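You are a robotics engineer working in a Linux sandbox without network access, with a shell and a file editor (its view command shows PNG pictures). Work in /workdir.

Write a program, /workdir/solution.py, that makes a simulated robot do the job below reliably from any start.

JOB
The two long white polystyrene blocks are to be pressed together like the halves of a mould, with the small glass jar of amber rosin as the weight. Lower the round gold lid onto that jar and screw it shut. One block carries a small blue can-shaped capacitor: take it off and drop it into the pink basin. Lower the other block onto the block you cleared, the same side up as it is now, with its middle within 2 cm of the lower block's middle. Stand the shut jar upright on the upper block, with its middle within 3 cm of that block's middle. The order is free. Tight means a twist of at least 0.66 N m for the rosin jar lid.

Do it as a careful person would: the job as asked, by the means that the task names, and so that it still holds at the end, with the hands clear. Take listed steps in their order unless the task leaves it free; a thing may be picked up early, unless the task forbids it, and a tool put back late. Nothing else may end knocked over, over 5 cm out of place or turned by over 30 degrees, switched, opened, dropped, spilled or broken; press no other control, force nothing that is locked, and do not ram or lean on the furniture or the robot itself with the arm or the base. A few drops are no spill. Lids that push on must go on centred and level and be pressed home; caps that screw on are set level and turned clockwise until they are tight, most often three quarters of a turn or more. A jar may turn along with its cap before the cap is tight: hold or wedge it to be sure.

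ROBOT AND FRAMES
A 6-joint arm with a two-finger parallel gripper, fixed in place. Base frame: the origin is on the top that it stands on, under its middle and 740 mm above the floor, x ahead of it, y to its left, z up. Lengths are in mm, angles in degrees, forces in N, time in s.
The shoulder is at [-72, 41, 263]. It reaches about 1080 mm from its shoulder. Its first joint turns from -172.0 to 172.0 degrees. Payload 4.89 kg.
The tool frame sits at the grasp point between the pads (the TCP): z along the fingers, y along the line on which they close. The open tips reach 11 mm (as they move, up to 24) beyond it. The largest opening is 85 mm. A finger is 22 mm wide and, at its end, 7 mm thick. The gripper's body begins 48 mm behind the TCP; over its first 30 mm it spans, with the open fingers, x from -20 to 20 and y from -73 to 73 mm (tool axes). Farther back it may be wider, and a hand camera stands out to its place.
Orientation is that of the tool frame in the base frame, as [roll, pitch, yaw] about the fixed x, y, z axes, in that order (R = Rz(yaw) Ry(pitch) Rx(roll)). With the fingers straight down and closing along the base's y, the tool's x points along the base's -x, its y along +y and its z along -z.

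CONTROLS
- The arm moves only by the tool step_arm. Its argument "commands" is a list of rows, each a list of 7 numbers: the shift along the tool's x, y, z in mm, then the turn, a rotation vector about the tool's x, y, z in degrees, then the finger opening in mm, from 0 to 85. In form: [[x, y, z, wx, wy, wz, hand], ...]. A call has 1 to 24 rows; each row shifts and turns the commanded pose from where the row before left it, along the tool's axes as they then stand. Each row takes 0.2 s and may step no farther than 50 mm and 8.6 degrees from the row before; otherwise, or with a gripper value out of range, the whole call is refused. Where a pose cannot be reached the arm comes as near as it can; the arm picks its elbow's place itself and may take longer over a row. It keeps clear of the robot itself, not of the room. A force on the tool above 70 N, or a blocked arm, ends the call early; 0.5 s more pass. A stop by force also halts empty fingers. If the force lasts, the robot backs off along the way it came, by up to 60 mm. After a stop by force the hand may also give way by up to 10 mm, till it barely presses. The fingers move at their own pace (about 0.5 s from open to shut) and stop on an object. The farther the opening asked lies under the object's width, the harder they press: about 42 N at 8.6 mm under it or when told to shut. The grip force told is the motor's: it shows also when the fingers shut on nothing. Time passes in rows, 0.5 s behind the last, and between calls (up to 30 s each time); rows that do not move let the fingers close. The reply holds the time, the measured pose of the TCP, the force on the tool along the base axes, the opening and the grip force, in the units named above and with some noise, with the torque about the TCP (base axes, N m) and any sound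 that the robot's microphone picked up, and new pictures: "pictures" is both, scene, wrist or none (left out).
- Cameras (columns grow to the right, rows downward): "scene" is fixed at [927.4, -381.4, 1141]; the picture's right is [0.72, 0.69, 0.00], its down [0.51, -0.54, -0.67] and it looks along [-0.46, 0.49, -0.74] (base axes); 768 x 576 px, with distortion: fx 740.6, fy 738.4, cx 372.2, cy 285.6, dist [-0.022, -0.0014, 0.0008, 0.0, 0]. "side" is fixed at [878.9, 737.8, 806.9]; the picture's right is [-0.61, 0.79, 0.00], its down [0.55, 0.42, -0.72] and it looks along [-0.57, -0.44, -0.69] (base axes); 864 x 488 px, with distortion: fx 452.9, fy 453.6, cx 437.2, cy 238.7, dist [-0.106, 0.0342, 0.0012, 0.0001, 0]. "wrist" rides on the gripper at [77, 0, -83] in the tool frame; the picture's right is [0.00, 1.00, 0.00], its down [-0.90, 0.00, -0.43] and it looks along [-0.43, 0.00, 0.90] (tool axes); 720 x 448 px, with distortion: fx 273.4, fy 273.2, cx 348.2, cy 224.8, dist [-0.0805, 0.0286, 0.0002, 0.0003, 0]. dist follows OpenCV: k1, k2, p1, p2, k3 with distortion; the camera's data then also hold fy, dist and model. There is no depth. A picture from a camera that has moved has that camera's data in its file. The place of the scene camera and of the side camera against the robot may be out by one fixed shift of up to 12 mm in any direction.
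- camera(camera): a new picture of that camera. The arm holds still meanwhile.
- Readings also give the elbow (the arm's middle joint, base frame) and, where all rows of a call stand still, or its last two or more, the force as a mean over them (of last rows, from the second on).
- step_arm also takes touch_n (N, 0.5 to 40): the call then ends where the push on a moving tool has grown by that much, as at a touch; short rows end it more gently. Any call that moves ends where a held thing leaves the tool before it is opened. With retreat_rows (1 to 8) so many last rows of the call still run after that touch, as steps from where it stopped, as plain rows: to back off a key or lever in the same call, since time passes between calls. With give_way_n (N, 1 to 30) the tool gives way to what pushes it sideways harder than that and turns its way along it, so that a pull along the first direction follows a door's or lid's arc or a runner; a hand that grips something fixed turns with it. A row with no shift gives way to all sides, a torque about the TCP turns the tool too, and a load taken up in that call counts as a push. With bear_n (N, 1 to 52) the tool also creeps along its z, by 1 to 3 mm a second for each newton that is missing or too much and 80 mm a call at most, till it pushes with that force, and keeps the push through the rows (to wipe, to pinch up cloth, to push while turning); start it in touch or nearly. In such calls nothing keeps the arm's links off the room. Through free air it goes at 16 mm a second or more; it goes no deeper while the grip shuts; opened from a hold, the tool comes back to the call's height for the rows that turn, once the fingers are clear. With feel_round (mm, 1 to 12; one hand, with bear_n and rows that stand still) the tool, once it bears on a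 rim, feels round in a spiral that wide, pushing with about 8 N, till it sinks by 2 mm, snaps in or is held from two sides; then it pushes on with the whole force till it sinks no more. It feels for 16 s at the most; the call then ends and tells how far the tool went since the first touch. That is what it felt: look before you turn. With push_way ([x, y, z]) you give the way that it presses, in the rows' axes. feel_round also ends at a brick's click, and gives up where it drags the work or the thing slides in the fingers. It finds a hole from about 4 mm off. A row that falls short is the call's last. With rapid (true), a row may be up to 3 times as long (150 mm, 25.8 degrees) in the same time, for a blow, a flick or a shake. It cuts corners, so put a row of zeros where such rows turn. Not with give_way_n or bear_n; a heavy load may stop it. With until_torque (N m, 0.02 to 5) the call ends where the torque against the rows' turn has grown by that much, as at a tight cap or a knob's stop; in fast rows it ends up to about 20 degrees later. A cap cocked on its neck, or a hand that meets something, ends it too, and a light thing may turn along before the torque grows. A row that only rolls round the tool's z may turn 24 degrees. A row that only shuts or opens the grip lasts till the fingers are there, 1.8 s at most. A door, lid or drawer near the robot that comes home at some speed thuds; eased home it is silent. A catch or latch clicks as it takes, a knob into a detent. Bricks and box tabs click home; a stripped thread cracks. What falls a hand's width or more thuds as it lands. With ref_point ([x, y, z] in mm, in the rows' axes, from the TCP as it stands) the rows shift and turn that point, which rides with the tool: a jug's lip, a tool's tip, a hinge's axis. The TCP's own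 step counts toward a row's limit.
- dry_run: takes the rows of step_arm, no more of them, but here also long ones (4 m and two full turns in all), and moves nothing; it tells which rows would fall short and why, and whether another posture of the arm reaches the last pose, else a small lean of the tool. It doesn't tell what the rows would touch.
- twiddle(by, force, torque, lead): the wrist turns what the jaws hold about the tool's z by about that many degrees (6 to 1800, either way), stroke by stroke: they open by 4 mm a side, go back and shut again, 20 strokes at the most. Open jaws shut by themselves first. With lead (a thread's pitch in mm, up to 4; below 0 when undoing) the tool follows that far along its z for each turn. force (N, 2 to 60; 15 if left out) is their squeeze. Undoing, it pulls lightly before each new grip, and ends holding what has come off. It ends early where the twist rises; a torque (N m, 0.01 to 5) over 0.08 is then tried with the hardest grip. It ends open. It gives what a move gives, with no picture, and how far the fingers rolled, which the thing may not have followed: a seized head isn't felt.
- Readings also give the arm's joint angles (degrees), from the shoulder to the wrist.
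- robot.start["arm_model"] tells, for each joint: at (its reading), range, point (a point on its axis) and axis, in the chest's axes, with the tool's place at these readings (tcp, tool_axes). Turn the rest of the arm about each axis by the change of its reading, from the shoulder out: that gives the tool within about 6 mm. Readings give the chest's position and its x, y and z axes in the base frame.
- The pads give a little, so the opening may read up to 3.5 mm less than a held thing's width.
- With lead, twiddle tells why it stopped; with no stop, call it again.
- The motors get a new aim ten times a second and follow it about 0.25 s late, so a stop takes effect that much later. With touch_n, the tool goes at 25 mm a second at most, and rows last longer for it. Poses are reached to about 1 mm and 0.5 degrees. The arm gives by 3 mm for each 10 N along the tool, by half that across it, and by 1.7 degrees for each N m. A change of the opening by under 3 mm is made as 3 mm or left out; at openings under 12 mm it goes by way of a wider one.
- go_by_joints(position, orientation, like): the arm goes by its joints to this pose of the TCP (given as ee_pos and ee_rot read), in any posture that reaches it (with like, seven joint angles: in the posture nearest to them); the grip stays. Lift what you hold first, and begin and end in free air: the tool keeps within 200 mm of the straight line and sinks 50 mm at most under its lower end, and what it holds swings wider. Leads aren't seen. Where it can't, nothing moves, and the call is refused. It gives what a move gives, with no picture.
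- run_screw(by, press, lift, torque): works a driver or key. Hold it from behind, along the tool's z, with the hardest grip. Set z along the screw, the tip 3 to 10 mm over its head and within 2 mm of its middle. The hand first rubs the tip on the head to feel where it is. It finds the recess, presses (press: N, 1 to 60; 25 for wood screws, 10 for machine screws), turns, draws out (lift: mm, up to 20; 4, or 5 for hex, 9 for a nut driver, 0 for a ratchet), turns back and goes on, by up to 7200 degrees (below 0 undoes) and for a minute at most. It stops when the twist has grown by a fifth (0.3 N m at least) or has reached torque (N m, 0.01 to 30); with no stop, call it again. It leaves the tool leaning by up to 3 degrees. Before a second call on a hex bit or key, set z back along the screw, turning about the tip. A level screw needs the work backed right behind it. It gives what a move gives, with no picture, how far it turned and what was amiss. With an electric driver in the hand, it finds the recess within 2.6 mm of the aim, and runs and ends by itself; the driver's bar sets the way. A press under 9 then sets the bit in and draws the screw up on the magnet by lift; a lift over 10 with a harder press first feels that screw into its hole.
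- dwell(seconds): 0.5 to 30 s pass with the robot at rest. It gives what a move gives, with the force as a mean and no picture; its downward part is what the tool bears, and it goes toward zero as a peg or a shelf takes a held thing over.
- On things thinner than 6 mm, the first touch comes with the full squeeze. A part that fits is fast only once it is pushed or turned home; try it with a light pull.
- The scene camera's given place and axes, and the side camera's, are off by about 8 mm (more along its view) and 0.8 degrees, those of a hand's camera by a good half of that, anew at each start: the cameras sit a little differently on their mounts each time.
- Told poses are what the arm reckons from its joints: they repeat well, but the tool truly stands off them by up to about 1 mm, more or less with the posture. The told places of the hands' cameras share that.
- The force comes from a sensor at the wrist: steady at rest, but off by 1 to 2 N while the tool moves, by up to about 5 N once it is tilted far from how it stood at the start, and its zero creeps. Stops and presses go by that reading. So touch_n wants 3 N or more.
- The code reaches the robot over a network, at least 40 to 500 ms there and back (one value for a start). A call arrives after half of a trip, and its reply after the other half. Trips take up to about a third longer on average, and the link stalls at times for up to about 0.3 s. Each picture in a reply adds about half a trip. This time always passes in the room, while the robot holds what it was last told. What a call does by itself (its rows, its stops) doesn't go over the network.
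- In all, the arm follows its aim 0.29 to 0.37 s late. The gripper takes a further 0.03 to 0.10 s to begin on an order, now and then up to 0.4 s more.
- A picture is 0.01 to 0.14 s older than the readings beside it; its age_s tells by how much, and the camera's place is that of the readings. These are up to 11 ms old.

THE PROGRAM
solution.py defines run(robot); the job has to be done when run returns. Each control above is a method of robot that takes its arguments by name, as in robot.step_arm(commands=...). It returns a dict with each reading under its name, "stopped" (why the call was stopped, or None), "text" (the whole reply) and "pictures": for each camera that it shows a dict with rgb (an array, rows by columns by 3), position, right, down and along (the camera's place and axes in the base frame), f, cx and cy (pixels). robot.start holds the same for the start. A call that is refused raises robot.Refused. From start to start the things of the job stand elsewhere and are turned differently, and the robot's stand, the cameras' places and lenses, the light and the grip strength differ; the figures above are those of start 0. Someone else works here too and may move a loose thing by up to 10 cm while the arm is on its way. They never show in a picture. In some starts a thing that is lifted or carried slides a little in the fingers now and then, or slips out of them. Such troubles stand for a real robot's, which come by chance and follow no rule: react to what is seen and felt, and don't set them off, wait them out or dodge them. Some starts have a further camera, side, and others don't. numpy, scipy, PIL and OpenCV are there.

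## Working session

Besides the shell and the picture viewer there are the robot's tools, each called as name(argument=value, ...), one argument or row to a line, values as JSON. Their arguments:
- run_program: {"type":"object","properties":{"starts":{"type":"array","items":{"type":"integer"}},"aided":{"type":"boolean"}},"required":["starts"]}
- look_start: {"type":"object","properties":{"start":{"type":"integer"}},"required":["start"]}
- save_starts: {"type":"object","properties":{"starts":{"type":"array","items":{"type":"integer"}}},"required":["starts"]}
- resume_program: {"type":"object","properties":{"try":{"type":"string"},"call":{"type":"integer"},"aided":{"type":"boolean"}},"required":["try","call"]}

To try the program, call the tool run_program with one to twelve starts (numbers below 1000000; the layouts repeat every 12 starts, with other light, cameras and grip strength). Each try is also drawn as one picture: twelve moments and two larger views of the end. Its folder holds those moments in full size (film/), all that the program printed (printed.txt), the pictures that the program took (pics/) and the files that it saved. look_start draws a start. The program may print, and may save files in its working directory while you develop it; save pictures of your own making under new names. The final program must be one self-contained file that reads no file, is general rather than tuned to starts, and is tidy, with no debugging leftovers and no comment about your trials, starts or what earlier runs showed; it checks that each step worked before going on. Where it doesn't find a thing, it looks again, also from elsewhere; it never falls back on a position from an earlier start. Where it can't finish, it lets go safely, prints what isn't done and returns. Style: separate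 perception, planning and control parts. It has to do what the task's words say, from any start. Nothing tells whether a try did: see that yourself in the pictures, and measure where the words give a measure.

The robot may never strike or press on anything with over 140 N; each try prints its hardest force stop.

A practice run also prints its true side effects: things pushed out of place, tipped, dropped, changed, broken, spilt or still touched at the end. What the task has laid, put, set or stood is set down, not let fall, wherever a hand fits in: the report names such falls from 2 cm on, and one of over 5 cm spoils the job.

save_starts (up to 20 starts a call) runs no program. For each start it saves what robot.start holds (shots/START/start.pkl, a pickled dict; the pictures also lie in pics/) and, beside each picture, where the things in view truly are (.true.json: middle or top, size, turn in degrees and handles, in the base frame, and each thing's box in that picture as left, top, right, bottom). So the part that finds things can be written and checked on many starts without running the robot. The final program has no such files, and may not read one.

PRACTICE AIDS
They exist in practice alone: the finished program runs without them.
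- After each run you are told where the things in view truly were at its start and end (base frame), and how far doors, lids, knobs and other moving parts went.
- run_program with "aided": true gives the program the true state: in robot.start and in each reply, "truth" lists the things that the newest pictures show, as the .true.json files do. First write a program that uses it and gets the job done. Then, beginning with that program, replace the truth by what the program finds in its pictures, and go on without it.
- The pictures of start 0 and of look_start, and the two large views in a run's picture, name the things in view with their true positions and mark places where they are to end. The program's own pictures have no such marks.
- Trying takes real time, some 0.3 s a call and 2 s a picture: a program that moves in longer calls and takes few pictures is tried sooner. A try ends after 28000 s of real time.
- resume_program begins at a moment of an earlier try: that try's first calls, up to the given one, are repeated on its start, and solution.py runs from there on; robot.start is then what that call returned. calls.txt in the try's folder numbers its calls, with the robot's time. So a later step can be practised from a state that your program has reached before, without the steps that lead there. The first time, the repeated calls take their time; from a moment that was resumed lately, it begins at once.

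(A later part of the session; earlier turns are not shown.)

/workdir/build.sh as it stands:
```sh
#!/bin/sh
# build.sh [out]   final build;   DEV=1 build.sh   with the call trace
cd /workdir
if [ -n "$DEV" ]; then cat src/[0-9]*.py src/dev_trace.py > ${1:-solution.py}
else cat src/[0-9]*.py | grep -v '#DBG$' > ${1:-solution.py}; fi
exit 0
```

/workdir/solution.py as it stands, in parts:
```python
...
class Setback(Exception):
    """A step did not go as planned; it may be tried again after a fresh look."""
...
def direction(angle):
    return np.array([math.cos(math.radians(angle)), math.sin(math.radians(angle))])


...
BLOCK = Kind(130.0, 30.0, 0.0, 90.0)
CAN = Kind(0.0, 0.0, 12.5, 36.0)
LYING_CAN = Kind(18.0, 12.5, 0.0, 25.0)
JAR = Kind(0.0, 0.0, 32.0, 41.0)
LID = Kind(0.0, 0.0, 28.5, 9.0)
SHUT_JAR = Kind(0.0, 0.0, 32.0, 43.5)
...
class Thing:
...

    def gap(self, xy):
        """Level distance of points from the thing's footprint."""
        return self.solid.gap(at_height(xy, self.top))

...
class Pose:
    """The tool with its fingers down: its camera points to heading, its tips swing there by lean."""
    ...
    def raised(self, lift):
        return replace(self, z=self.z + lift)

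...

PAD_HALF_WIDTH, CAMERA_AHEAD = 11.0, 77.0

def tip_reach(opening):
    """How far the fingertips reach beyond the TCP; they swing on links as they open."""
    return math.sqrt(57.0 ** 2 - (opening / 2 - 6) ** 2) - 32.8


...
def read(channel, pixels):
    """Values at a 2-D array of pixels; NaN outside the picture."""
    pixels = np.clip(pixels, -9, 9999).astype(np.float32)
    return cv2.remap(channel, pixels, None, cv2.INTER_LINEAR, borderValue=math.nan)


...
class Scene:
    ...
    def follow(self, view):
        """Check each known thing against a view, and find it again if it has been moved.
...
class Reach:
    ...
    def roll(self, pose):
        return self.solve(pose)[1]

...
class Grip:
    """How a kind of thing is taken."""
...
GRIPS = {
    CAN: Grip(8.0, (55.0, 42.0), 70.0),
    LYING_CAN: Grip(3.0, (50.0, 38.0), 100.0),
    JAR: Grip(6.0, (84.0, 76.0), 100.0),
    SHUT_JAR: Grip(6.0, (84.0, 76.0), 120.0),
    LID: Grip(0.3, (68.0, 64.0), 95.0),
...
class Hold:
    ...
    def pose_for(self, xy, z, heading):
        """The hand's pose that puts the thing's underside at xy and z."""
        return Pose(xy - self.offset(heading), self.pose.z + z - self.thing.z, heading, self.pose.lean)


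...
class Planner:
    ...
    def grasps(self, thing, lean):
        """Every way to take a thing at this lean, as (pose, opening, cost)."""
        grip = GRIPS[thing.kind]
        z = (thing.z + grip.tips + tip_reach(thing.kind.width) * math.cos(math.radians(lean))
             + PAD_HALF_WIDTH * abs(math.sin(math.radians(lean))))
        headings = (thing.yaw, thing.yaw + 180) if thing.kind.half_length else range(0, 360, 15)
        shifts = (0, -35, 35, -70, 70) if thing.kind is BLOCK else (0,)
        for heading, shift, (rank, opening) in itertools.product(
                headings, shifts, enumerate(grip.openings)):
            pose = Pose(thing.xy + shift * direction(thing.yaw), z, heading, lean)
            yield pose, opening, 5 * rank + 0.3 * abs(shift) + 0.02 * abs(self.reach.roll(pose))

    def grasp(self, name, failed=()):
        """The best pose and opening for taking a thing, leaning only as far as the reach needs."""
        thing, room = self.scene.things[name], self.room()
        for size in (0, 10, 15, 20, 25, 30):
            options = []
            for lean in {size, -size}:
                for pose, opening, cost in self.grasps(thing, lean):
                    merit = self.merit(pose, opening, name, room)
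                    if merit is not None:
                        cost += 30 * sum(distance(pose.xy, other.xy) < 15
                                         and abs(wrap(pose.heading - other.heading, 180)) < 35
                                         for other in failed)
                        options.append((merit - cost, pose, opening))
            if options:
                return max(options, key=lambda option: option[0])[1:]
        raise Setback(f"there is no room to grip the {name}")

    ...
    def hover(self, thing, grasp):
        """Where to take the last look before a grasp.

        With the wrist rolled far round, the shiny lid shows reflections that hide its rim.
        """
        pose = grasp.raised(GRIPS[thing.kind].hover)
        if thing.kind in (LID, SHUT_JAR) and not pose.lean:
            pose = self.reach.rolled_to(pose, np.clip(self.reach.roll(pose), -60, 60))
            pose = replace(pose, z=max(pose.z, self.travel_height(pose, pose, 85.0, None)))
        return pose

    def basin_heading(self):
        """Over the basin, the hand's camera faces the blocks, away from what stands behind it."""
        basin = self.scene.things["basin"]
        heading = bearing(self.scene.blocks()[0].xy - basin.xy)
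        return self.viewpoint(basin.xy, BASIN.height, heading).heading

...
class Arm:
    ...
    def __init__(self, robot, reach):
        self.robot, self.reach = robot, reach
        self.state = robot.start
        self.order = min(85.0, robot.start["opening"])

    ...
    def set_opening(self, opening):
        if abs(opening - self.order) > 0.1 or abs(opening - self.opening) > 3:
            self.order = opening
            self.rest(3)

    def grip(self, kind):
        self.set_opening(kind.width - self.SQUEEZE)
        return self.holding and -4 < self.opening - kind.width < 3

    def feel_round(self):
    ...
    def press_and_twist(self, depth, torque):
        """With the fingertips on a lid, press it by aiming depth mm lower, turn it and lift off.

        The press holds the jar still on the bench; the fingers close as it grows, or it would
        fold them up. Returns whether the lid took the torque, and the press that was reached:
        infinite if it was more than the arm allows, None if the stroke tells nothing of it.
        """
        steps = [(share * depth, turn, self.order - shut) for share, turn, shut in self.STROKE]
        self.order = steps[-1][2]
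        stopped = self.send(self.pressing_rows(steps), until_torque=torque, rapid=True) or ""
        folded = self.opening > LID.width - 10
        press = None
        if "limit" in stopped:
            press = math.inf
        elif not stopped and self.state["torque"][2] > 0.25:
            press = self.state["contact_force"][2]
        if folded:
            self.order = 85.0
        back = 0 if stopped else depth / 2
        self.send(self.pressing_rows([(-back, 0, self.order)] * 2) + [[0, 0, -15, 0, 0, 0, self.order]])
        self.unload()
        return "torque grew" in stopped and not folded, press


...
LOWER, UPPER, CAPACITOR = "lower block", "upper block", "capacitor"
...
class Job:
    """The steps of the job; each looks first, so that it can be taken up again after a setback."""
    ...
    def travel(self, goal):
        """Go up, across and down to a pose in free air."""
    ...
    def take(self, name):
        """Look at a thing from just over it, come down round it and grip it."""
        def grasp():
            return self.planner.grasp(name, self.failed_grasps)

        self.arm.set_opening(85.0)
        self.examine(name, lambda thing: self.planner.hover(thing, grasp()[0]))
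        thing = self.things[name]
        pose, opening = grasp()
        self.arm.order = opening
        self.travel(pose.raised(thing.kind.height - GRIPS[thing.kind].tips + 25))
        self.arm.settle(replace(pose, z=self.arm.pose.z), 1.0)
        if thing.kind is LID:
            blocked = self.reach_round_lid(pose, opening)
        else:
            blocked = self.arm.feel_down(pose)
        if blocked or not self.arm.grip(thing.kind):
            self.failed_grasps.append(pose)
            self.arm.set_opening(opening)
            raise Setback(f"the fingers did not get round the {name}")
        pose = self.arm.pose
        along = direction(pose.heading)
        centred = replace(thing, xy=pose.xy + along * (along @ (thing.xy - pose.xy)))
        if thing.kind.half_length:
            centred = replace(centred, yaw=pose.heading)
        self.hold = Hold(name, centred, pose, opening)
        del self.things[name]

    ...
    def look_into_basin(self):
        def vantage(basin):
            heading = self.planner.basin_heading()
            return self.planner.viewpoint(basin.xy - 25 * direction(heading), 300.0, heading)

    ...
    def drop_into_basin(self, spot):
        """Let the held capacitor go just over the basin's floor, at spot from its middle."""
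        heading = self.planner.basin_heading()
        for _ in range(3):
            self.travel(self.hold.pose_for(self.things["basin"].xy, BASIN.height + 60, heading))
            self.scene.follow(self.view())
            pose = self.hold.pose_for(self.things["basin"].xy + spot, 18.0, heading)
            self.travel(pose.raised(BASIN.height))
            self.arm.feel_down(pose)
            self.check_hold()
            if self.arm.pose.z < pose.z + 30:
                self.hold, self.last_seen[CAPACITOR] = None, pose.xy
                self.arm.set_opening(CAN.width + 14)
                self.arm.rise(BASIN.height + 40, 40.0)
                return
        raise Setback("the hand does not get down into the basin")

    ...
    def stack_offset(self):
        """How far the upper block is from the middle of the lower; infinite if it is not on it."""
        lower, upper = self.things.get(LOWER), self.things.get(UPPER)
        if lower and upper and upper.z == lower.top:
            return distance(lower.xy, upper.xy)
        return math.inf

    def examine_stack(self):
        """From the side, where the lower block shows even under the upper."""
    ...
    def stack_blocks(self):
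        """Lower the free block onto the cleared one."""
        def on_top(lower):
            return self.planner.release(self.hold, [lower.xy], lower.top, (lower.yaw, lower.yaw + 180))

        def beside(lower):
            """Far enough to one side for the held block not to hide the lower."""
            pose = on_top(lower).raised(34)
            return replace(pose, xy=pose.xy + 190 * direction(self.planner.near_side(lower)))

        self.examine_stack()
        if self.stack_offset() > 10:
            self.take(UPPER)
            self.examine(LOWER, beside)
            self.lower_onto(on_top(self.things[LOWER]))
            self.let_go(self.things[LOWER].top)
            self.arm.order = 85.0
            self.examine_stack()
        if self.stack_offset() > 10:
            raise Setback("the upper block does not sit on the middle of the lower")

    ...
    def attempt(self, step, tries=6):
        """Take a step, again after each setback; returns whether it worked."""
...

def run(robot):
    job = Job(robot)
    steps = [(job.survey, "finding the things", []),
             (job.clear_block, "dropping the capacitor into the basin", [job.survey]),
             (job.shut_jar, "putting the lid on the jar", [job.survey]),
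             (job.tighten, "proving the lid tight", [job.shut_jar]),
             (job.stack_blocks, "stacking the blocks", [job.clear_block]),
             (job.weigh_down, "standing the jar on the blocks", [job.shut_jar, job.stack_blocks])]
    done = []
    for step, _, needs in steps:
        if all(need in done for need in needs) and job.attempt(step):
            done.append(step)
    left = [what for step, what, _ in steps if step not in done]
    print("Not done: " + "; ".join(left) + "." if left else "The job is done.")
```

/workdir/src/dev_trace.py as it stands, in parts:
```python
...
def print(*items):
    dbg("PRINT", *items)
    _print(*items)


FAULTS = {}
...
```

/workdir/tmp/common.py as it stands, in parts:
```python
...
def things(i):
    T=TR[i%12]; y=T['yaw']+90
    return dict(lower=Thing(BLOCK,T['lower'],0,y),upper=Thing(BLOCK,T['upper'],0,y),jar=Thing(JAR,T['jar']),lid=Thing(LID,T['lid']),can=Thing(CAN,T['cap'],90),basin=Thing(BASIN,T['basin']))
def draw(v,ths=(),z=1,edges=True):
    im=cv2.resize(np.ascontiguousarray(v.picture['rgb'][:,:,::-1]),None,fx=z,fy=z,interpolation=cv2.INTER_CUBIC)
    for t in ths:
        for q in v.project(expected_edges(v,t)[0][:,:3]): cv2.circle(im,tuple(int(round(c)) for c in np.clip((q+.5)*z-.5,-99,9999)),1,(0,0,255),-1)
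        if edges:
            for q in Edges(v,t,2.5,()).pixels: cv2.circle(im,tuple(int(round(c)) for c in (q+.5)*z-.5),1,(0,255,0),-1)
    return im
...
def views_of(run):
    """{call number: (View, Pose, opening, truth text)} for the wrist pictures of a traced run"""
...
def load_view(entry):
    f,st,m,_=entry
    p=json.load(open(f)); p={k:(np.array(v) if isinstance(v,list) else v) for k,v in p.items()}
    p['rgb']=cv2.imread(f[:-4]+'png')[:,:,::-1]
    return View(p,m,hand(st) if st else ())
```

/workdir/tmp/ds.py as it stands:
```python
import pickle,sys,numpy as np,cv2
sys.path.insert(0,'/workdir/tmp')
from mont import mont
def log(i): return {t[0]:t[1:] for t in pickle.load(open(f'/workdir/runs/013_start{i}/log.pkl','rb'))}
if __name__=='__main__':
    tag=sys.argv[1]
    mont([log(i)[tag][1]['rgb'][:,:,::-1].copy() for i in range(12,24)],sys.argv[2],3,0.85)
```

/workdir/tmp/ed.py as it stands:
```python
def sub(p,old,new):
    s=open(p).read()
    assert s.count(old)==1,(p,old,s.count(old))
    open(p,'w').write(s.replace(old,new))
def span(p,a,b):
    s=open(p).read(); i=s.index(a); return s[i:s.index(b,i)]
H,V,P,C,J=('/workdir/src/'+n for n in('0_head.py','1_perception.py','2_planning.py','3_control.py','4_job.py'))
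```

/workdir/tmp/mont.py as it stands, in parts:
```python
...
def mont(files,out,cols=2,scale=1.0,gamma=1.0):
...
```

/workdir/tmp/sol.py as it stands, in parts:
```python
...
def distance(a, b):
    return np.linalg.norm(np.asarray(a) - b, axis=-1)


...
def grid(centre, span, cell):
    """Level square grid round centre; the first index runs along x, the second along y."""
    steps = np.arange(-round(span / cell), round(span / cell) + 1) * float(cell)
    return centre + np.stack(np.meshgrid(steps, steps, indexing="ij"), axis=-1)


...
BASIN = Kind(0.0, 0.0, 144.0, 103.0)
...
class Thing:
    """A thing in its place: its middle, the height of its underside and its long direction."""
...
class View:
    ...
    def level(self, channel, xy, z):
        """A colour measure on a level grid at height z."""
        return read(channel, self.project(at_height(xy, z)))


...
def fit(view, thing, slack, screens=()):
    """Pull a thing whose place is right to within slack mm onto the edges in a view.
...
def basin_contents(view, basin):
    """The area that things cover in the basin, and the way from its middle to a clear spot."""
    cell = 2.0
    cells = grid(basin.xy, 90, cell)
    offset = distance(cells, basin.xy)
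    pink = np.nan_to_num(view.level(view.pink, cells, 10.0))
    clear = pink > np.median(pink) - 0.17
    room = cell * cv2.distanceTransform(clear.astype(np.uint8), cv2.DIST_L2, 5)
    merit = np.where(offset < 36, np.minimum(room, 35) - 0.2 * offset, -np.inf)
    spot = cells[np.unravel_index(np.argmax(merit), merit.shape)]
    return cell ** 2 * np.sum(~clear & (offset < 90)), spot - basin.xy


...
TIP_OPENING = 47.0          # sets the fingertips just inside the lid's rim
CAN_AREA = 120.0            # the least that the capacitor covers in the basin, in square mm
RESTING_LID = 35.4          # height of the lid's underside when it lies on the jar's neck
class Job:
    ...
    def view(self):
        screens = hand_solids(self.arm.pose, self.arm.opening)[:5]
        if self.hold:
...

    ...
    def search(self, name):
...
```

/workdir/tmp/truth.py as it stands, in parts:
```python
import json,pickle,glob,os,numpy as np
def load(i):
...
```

View /workdir/tmp/m.png

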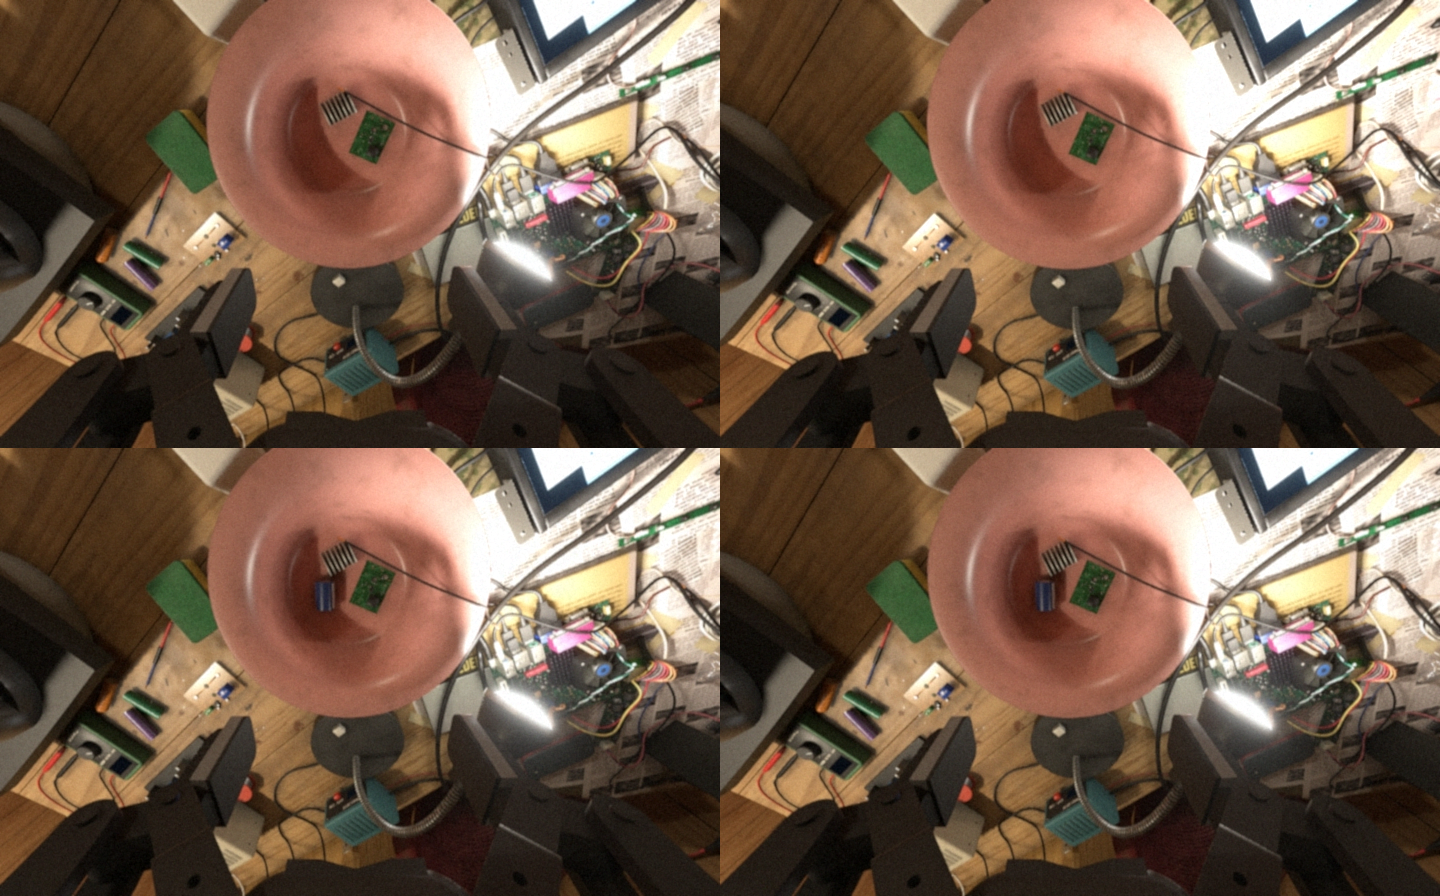

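```bash
cd /workdir/tmp; cat > e2.py <<'E'
from common import *
def contents(view, basin, mode):
    cell = 2.0
    cells = grid(basin.xy, 90, cell)
    offset = distance(cells, basin.xy)
    pink, warmth = (np.nan_to_num(view.level(c, cells, 10.0)) for c in (view.pink, view.warmth))
    clear = pink > np.median(pink) - 0.17
    if mode>=1: clear &= warmth > np.median(warmth) - 0.3
    if mode==2: clear = warmth > np.median(warmth) - 0.5
    return cell ** 2 * np.sum(~clear & (offset < 90))
for run in sorted(glob.glob('/workdir/runs/04[12]_*')+glob.glob('/workdir/runs/036_*')):
    run=run.split('/')[-1]
    V=views_of(run)
    out=[]
    for l in open(f'/workdir/runs/{run}/trace.txt'):
        if 'look_into_basin>examine>view' in l and ': wrist' in l and 'scrap bas' in l:
            k=int(l.split()[0]); v=load_view(V[k])
            xy=np.array(eval(re.search(r'scrap bas (\[.*?\])',l)[1])[:2])
            c=re.search(r'dead capa (\[.*?\]) y\S+ t(\d+)',l)
            inb=bool(c) and distance(eval(c[1])[:2],xy)<100
            b=fit(v,Thing(BASIN,xy),8).thing
            out.append(('IN' +c[2] if inb else '--')+str([int(contents(v,b,m)) for m in range(3)]))
    print(run,*out[:4])
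E
python e2.py
```

```text
036_start125 --[3604, 3604, 352] IN0[3940, 4232, 556]
036_start127 --[3688, 3708, 568] IN0[4052, 4344, 876]
036_start132 --[3816, 3820, 476] IN0[4108, 4416, 724]
036_start133 --[3812, 3812, 416] IN0[4132, 4456, 720]
036_start134 --[3632, 3636, 228] IN0[3872, 4172, 348]
036_start135 --[3784, 3784, 168] IN0[4092, 4400, 544]
036_start136 --[3844, 3848, 392] IN0[4100, 4412, 664]
036_start137 --[3740, 3748, 528] IN0[3972, 4272, 816]
036_start138 --[3768, 3772, 268] IN0[4096, 4404, 524]
036_start139 --[3576, 3588, 624] IN0[3916, 4208, 680]
036_start140 --[3768, 3768, 236] IN0[4092, 4432, 604]
036_start141 --[3736, 3736, 368] IN0[4016, 4344, 748]
041_start127 --[3772, 3792, 652] IN0[4036, 4312, 800]
041_start135 --[3776, 3776, 192] IN0[4068, 4392, 540]
041_start137 --[3708, 3712, 560] IN0[4000, 4308, 828]
041_start142 --[3792, 3792, 408] IN0[4084, 4400, 688]
041_start143 --[3616, 3620, 336] IN0[3924, 4208, 568]
041_start144 --[3828, 3832, 376] IN0[4180, 4504, 728]
041_start145 --[3788, 3800, 576] IN0[4128, 4460, 728]
041_start146 --[3628, 3632, 144] IN0[3916, 4204, 196]
041_start147 --[3820, 3824, 512] IN0[4060, 4368, 788]
041_start148 --[3776, 3780, 608] IN0[4088, 4404, 812]
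041_start149 --[3588, 3588, 340] IN0[3880, 4164, 540]
041_start150 --[3784, 3784, 412] IN0[4100, 4424, 764]
042_start156 --[3828, 3836, 340] --[3764, 3768, 300] IN0[4100, 4412, 636]
042_start157 --[3768, 3768, 224] --[3752, 3752, 244] IN90[3824, 4740, 912] IN90[3796, 4724, 900]
042_start158 --[3684, 3692, 204] --[3660, 3660, 160] IN0[3904, 4188, 372]
042_start159 --[3780, 3788, 260] --[3780, 3780, 232] IN0[4076, 4396, 560]
042_start160 --[3776, 3780, 320] IN0[4060, 4400, 748]
042_start161 --[3700, 3712, 472] IN0[3996, 4300, 676]
042_start162 --[3760, 3764, 500] IN0[4044, 4368, 868]
042_start163 --[3596, 3596, 448] IN0[3912, 4196, 596]
042_start164 --[3812, 3816, 492] IN0[4152, 4468, 796]
042_start165 --[3764, 3764, 460] IN0[4092, 4404, 748]
042_start166 --[3744, 3744, 236] --[3784, 3784, 232] --[3800, 3800, 220] --[3784, 3784, 220]
042_start167 --[3744, 3744, 660] IN0[4052, 4352, 944]
```

```bash
cd /workdir/tmp; cat > e.py <<'E'
from ed import *
sub(V,'''    pink = np.nan_to_num(view.level(view.pink, cells, 10.0))
    clear = pink > np.median(pink) - 0.17
''','''    pink, warmth = (np.nan_to_num(view.level(channel, cells, 10.0))
                    for channel in (view.pink, view.warmth))
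    clear = (pink > np.median(pink) - 0.17) & (warmth > np.median(warmth) - 0.3)
''')
sub(J,"CAN_AREA = 120.0 ","CAN_AREA = 250.0 ")
E
python e.py; grep -n "wrist" ../runs/042_start166/trace.txt | sed -n 12,24p | cut -c1-330;  cat > e1.py <<'E'
from common import *
V=views_of('042_start166')
ks=[int(l.split()[0]) for l in open('/workdir/runs/042_start166/trace.txt') if 'take>' in l and ': wrist' in l]
print(ks)
ims=[draw(load_view(V[k])) for k in ks[:4]]
mont(ims,'/workdir/tmp/m.png',2)
E
python e1.py
```

```text
23: 23 cpu 0.0 survey>view: wrist rosin jar [113.0, 644.0, 21.0] y175.0 t0; dead capa [0.0, 520.0, 108.0] y-90.0 t0; scrap bas [295.0, 260.0, 52.0] y-90.0 t0; polystyre [2.0, 435.0, 45.0] y-90.0 t0; polystyre [0.0, 520.0, 45.0] y-90.0 t0; rosin jar [50.0, 770.0, 5.0] y-90.0 t0
25: 25 cpu 0.0 survey>view: wrist rosin jar [113.0, 644.0, 21.0] y175.0 t0; dead capa [0.0, 520.0, 108.0] y-90.0 t0; scrap bas [295.0, 260.0, 52.0] y-90.0 t0; polystyre [2.0, 435.0, 45.0] y-90.0 t0; polystyre [0.0, 520.0, 45.0] y-90.0 t0; rosin jar [50.0, 770.0, 5.0] y-90.0 t0
29: 28 cpu 0.0 survey>search>search_poses: wrist rosin jar [113.0, 644.0, 21.0] y175.0 t0; dead capa [0.0, 520.0, 108.0] y-90.0 t0; scrap bas [295.0, 260.0, 52.0] y-90.0 t0; polystyre [2.0, 435.0, 45.0] y-90.0 t0; polystyre [0.0, 520.0, 45.0] y-90.0 t0; rosin jar [50.0, 770.0, 5.0] y-90.0 t0
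31: 30 cpu 0.0 survey>search>view: wrist rosin jar [113.0, 644.0, 21.0] y175.0 t0; dead capa [0.0, 520.0, 108.0] y-90.0 t0; scrap bas [295.0, 260.0, 52.0] y-90.0 t0; polystyre [2.0, 435.0, 45.0] y-90.0 t0; polystyre [0.0, 520.0, 45.0] y-90.0 t0
33: 32 cpu 0.0 clear_block>look_into_basin>examine>view: wrist rosin jar [113.0, 644.0, 21.0] y175.0 t0; dead capa [0.0, 520.0, 108.0] y-90.0 t0; scrap bas [295.0, 260.0, 52.0] y-90.0 t0; polystyre [2.0, 435.0, 45.0] y-90.0 t0; polystyre [0.0, 520.0, 45.0] y-90.0 t0
35: 34 cpu 0.0 clear_block>take>examine>view: wrist rosin jar [113.0, 644.0, 21.0] y175.0 t0; dead capa [0.0, 520.0, 108.0] y-90.0 t0; scrap bas [295.0, 260.0, 52.0] y-90.0 t0; polystyre [2.0, 435.0, 45.0] y-90.0 t0; polystyre [0.0, 520.0, 45.0] y-90.0 t0; rosin jar [50.0, 770.0, 5.0] y-90.0 t0
45: 42 cpu 0.0 clear_block>look_into_basin>examine>view: wrist rosin jar [113.0, 644.0, 21.0] y175.0 t0; dead capa [83.0, 478.0, 18.0] y-141.0 t0; scrap bas [295.0, 260.0, 52.0] y-90.0 t0; polystyre [2.0, 434.0, 45.0] y-90.0 t0; polystyre [0.0, 530.0, 45.0] y-86.0 t0
47: 44 cpu 0.0 clear_block>take>examine>search>view: wrist rosin jar [113.0, 644.0, 21.0] y175.0 t0; dead capa [83.0, 478.0, 18.0] y-141.0 t0; scrap bas [295.0, 260.0, 52.0] y-90.0 t0; polystyre [2.0, 434.0, 45.0] y-90.0 t0; polystyre [0.0, 530.0, 45.0] y-86.0 t0; rosin jar [50.0, 770.0, 5.0] y-90.0 t0
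50: 46 cpu 0.0 clear_block>look_into_basin>examine>view: wrist rosin jar [113.0, 644.0, 21.0] y175.0 t0; dead capa [83.0, 478.0, 18.0] y-141.0 t0; scrap bas [295.0, 260.0, 52.0] y-90.0 t0; polystyre [2.0, 434.0, 45.0] y-90.0 t0; polystyre [0.0, 530.0, 45.0] y-86.0 t0
53: 48 cpu 0.0 clear_block>look_into_basin>examine>view: wrist rosin jar [113.0, 644.0, 21.0] y175.0 t0; dead capa [83.0, 478.0, 18.0] y-141.0 t0; scrap bas [295.0, 260.0, 52.0] y-90.0 t0; polystyre [2.0, 434.0, 45.0] y-90.0 t0; polystyre [0.0, 530.0, 45.0] y-86.0 t0
56: 50 cpu 0.0 clear_block>look_into_basin>examine>view: wrist rosin jar [113.0, 644.0, 21.0] y175.0 t0; dead capa [83.0, 478.0, 18.0] y-141.0 t0; scrap bas [295.0, 260.0, 52.0] y-90.0 t0; polystyre [2.0, 434.0, 45.0] y-90.0 t0; polystyre [0.0, 530.0, 45.0] y-86.0 t0
59: 52 cpu 0.0 clear_block>look_into_basin>examine>view: wrist rosin jar [113.0, 644.0, 21.0] y175.0 t0; dead capa [83.0, 478.0, 18.0] y-141.0 t0; scrap bas [295.0, 260.0, 52.0] y-90.0 t0; polystyre [2.0, 434.0, 45.0] y-90.0 t0; polystyre [0.0, 530.0, 45.0] y-86.0 t0
62: 54 cpu 0.0 shut_jar>make_room_for_jar>examine>view: wrist rosin jar [113.0, 644.0, 21.0] y175.0 t0; dead capa [83.0, 478.0, 18.0] y-141.0 t0; scrap bas [295.0, 260.0, 52.0] y-90.0 t0; polystyre [2.0, 434.0, 45.0] y-90.0 t0; polystyre [0.0, 530.0, 45.0] y-86.0 t0; rosin jar [50.0, 770.0, 5.0] y-90.0 t0
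[34, 44, 56, 68]
```

View /workdir/tmp/m.png

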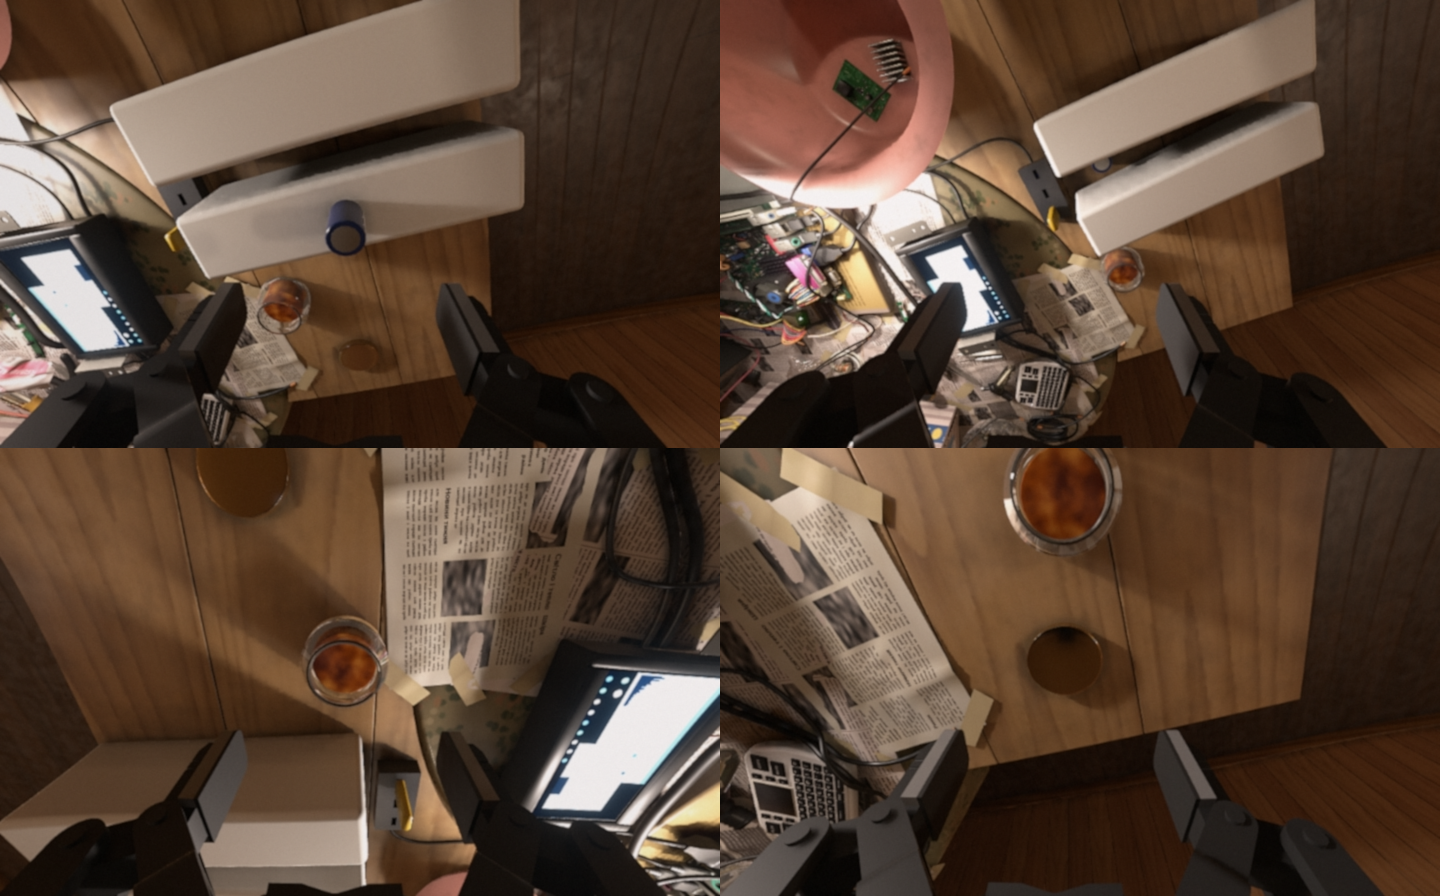

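```bash
cd /workdir; cat tmp/events.py; python tmp/events.py 035 036 041 042 2>&1 | cut -c1-250 | head -50; cat tmp/ed.py; cat tmp/sum.py
```

```text
"""events.py RUN.. : things that moved without a grip, and slips"""
import sys,glob,re,numpy as np
for d in sorted(sum((glob.glob(f'/workdir/runs/{r}_*') for r in sys.argv[1:]),[])):
    known={}; grips=[]; ev=[]; p=None
    for l in open(d+'/trace.txt'):
        if l.startswith('#'): continue
        n=int(l.split()[0]); where=l.split(': ')[0].split()[-1]
        g=re.search(r' p=(\[.*?\])',l)
        if g:
            prev,p=p,np.array(eval(g[1]))
            if 'grip>' in where or 'press_and' in where or 'let_go' in where or 'clear_block>set_op' in where: grips.append((n,p))
            if 'held thing left' in l and 'press_and' not in where: ev.append(f'SLIP@{n} {where.split(">")[0]} from z{prev[2]:.0f} at z{p[2]:.0f} dxy{np.hypot(*(p-prev)[:2]):.0f} '+l.split('stopped in')[1][:7])
            continue
        for name,x,y,z,yaw,t in re.findall(r'([a-z ]{9}) \[([-\d.]+), ([-\d.]+), ([-\d.]+)\] y([-\d.]+) t(\d+)',l):
            q=np.array([float(x),float(y),float(z)])
            if name=='rosin jar': name='lid' if q[2]<10 else 'jar' if abs(q[2]-21)<2 else None
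            if name=='dead capa' and abs(q[2]-108)>2: name=None
            if name=='polystyre' and abs(q[2]-45)>2: name=None
            if int(t)>8 and name!='dead capa': ev.append(f'TILT@{n} {name} {q} {t}')
            if not name: continue
            L=known.setdefault(name,[])
            near=[k for k in L if np.linalg.norm(k[1]-q)<6]
            if near: near[0][0]=n; near[0][1]=q; continue
            if L and not (name=='polystyre' and len(L)<2):
                k=min(L,key=lambda k:np.linalg.norm(k[1]-q))
                if not any(m>k[0] and np.hypot(*(pp-k[1])[:2])<25 for m,pp in grips): ev.append(f'MOVED@{k[0]}-{n} {name} by {np.linalg.norm(k[1]-q):.0f} {where[:28]}')
                L[:]=[x for x in L if x is not k]
            L.append([n,q])
    if ev: print(d.split('/')[-1],' | '.join(ev[:6]))
035_start120 SLIP@134 weigh_down from z24 at z135 dxy1  row 5: | SLIP@145 weigh_down from z24 at z156 dxy1  row 5:
035_start126 SLIP@53 put_lid_on from z21 at z109 dxy15  row 5: | MOVED@68-79 jar by 6 tighten>twist_lid>examine>vi | SLIP@136 weigh_down from z25 at z186 dxy1  row 6:
036_start127 MOVED@99-123 jar by 96 put_lid_on>make_room>examine
041_start127 MOVED@83-98 jar by 6 tighten>twist_lid>make_room_
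041_start144 SLIP@121 weigh_down from z24 at z185 dxy1  row 6:
041_start150 MOVED@54-65 jar by 6 tighten>twist_lid>make_room_
Traceback (most recent call last):
  File "/workdir/tmp/events.py", line 12, in <module>
    if 'held thing left' in l and 'press_and' not in where: ev.append(f'SLIP@{n} {where.split(">")[0]} from z{prev[2]:.0f} at z{p[2]:.0f} dxy{np.hypot(*(p-prev)[:2]):.0f} '+l.split('stopped in')[1][:7])
                                                                                                                                                                             ~~~~~~~~~~~~~~~~~~~~~^^^
IndexError: list index out of range
def sub(p,old,new):
    s=open(p).read()
    assert s.count(old)==1,(p,old,s.count(old))
    open(p,'w').write(s.replace(old,new))
def span(p,a,b):
    s=open(p).read(); i=s.index(a); return s[i:s.index(b,i)]
H,V,P,C,J=('/workdir/src/'+n for n in('0_head.py','1_perception.py','2_planning.py','3_control.py','4_job.py'))
"""sum.py RUN [all] : debug notes of all starts of a run, compact"""
import sys,glob,re
for d in sorted(glob.glob(f'/workdir/runs/{sys.argv[1]}_*'),key=lambda d:int(d.split('start')[-1])):
    out=[]; n=0; tw=[]
    for l in open(d+'/trace.txt'):
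        if not l.startswith('#'):
            n=int(l.split()[0])
            if 'SOUND' in l and 'thud' in l: out.append(f'THUD@{n}')
            if 'passed its' in l and 'press_and' not in l: out.append(f'FORCESTOP@{n}')
            continue
        l=l[1:].strip()
        if l.startswith('twist'):
            w=l.split(); t='X' if w[3]=='inf' else 'fold' if float(w[5])>47 else f'OK{w[2]}' if 'torque' in l else f'{float(w[3]):.0f}/{float(w[4]):.2f}'
            if out and out[-1].startswith('tw '): out[-1]+=' '+t
            else: out.append('tw '+t)
        elif l.startswith('top'):
            if abs(float(l.split()[1]))>1.2: out.append(l)
        elif l.startswith('mount'): out.append('cal'+l.split(']')[1].split('[')[0].rstrip())
        elif l.startswith('feel'): out.append('feel:'+('ok' if 'sank' in l else l[20:70]))
        elif l.startswith('PRINT'): out.append(f'@{n} '+l[6:110].upper()[:1]+l[7:110])
        else: out.append(re.sub(r'(\.\d)\d+',r'\1',re.sub(r'\s+',' ',l)))
    print(d.split('/')[-1].split('_')[1][5:]+':',' | '.join(out))
```

```bash
cd /workdir/tmp; grep -n "\.width\|openings\|\.opening\b" ../src/[0-9]*.py | cut -c1-170
```

```text
../src/1_perception.py:105:            for i in peaks(best, 0.9 * BLOCK.width / cell)]
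../src/1_perception.py:347:            and other.gap(thing.xy) < 0.6 * thing.kind.width / 2
../src/2_planning.py:65:    openings: tuple     # openings to come down with, the preferred one first
../src/2_planning.py:131:        z = (thing.z + grip.tips + tip_reach(thing.kind.width) * math.cos(math.radians(lean))
../src/2_planning.py:136:                headings, shifts, enumerate(grip.openings)):
../src/2_planning.py:164:                merit = self.merit(pose, hold.opening, hold.name, room)
../src/3_control.py:34:        return self.state["grasp_force"] > 8 and self.opening > self.order + 1
../src/3_control.py:99:        if abs(opening - self.order) > 0.1 or abs(opening - self.opening) > 3:
../src/3_control.py:104:        self.set_opening(kind.width - self.SQUEEZE)
../src/3_control.py:105:        return self.holding and -4 < self.opening - kind.width < 3
../src/3_control.py:149:        folded = self.opening > LID.width - 10
../src/3_control.py:155:        dbg("twist", round(depth, 1), torque, "inf" if "limit" in stopped else self.state["contact_force"][2], self.state["torque"][2], self.openi
../src/4_job.py:38:            height = self.planner.travel_height(start, goal, self.arm.opening, self.hold)
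../src/4_job.py:49:        screens = hand_solids(self.arm.pose, self.arm.opening)[:5]
../src/4_job.py:147:        swing = tip_reach(LID.width) - tip_reach(opening) + GRIPS[LID].tips
../src/4_job.py:170:        self.arm.set_opening(hold.opening)
../src/4_job.py:194:                    self.arm.set_opening(hold.opening)
../src/4_job.py:259:                self.arm.set_opening(CAN.width + 14)
```

```bash
cd /workdir/tmp; cat > e.py <<'E'
from ed import *
sub(H,'''    def gap(self, xy):
        """Level distance''','''    def width_across(self, heading):
        along, across = np.abs(direction(heading - self.yaw))
        return 2 * (self.kind.half_width * along + self.kind.half_length * across + self.kind.radius)

    def gap(self, xy):
        """Level distance''')
sub(H,"PAD_HALF_WIDTH, CAMERA_AHEAD = 11.0, 77.0","WIDE_OPEN, PAD_HALF_WIDTH, CAMERA_AHEAD = 85.0, 11.0, 77.0")
sub(P,"    openings: tuple     # openings to come down with, the preferred one first\n","    plays: tuple        # how much wider than it the fingers come down, the preferred first\n")
sub(P,span(P,"    CAN: Grip(","}\n"),'''    CAN: Grip(8.0, (30, 17), 70.0),
    LYING_CAN: Grip(3.0, (25, 13), 100.0),
    JAR: Grip(6.0, (20, 12), 100.0),
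    SHUT_JAR: Grip(6.0, (20, 12), 120.0),
    LID: Grip(0.3, (11, 7), 95.0),
    BLOCK: Grip(56.0, (22, 14, 8), 175.0),
''')
sub(P,span(P,"        grip = GRIPS[thing.kind]\n        z = (","    def grasp(self"),'''        grip = GRIPS[thing.kind]
        headings = thing.yaw + np.arange(0, 360, 90 if thing.kind.half_length else 15)
        shifts = (0, -35, 35, -70, 70) if thing.kind is BLOCK else (0,)
        for heading, shift, (rank, play) in itertools.product(headings, shifts, enumerate(grip.plays)):
            width = thing.width_across(heading)
            if width + play <= WIDE_OPEN:
                z = thing.z + grip.tips + np.abs(direction(lean)) @ [tip_reach(width), PAD_HALF_WIDTH]
                pose = Pose(thing.xy + shift * direction(thing.yaw), z, heading, lean)
                cost = 5 * rank + 0.3 * (abs(shift) + width) + 0.02 * abs(self.reach.roll(pose))
                yield pose, width + play, cost

''')
sub(P,"pose, pose, 85.0, None","pose, pose, WIDE_OPEN, None")
sub(C,'''    def grip(self, kind):
        self.set_opening(kind.width - self.SQUEEZE)
        return self.holding and -4 < self.opening - kind.width < 3
''','''    def grip(self, width):
        """Shut the fingers; returns whether they hold a thing of that width."""
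        self.set_opening(width - self.SQUEEZE)
        return self.holding and -4 < self.opening - width < 3
''')
sub(J,"self.arm.grip(thing.kind):","self.arm.grip(thing.width_across(pose.heading)):")
sub(J,"        if thing.kind.half_length:\n            centred","        if thing.kind is BLOCK:\n            centred")
sub(J,span(J,'        heading = self.planner.basin_heading()\n        for _ in range(3):','            self.travel(pose.raised(BASIN.height))'),'''        def over(offset, z):
            xy = self.things["basin"].xy + offset
            return replace(self.hold.pose_for(xy, z, self.planner.basin_heading()), lean=0.0)

        for _ in range(3):
            self.travel(over(0.0, BASIN.height + 60))
            self.scene.follow(self.view())
            pose = over(spot, 18.0)
''')
sub(J,"self.arm.set_opening(CAN.width + 14)","self.arm.set_opening(self.arm.opening + 16)")
sub(J,'''        self.examine_stack()
        if self.stack_offset() > 10:
            self.take(UPPER)''','''        self.examine_stack()
        if CAPACITOR in self.things and self.things[CAPACITOR].z > 0:
            raise Setback("the capacitor is still on a block")
        if self.stack_offset() > 10:
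            self.take(UPPER)''')
s=open(J).read(); i=s.index("def run(robot):")
s=s[:i]+'''def run(robot):
    job = Job(robot)
    aims = {job.survey: "finding the things",
            job.clear_block: "dropping the capacitor into the basin",
            job.shut_jar: "putting the lid on the jar",
            job.tighten: "proving the lid tight",
            job.stack_blocks: "stacking the blocks",
            job.weigh_down: "standing the jar on the blocks"}
    # Each step with those that it needs. A capacitor that has fallen between the blocks
    # comes within reach once they are stacked.
    order = [(job.survey, []),
             (job.clear_block, [job.survey]),
             (job.shut_jar, [job.survey]),
             (job.tighten, [job.shut_jar]),
             (job.stack_blocks, [job.survey]),
             (job.clear_block, [job.stack_blocks]),
             (job.weigh_down, [job.shut_jar, job.stack_blocks])]
    for step, needs in order:
        if step in aims and not any(need in aims for need in needs) and job.attempt(step):
            del aims[step]
    print("Not done: " + "; ".join(aims.values()) + "." if aims else "The job is done.")
'''
s=s.replace("85.0","WIDE_OPEN")
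open(J,'w').write(s)
s=open(C).read()
s=s.replace("min(85.0,","min(WIDE_OPEN,").replace('0, 85))','0, WIDE_OPEN))').replace("self.order = 85.0","self.order = WIDE_OPEN")
open(C,'w').write(s)
E
python e.py; cd ..; grep -n "85" src/[0-9]*.py | cut -c1-140; cat > tmp/faults2.py <<'E'
FAULTS.update({0:[("capacitor","move",5)], 1:[("capacitor","move",5)], 2:[("capacitor","move",6)], 3:[("capacitor","move",5)],
 4:[("capacitor","move",4)], 5:[("capacitor","move",5)], 6:[("capacitor","move",5)], 7:[("capacitor","move",4)], 8:[("capacitor","move",5)],
 9:[("capacitor","move",6)], 10:[("capacitor","move",6)], 11:[("capacitor","move",5)]})
E
DEV=1 ./build.sh; cat tmp/faults2.py >> solution.py; python -c "import solution"
```

```text
src/0_head.py:188:WIDE_OPEN, PAD_HALF_WIDTH, CAMERA_AHEAD = 85.0, 11.0, 77.0
src/1_perception.py:225:        return self.in_sight > 0.22 and self.support > (0.65 if self.in_sight > 0.35 else 0.85)
```

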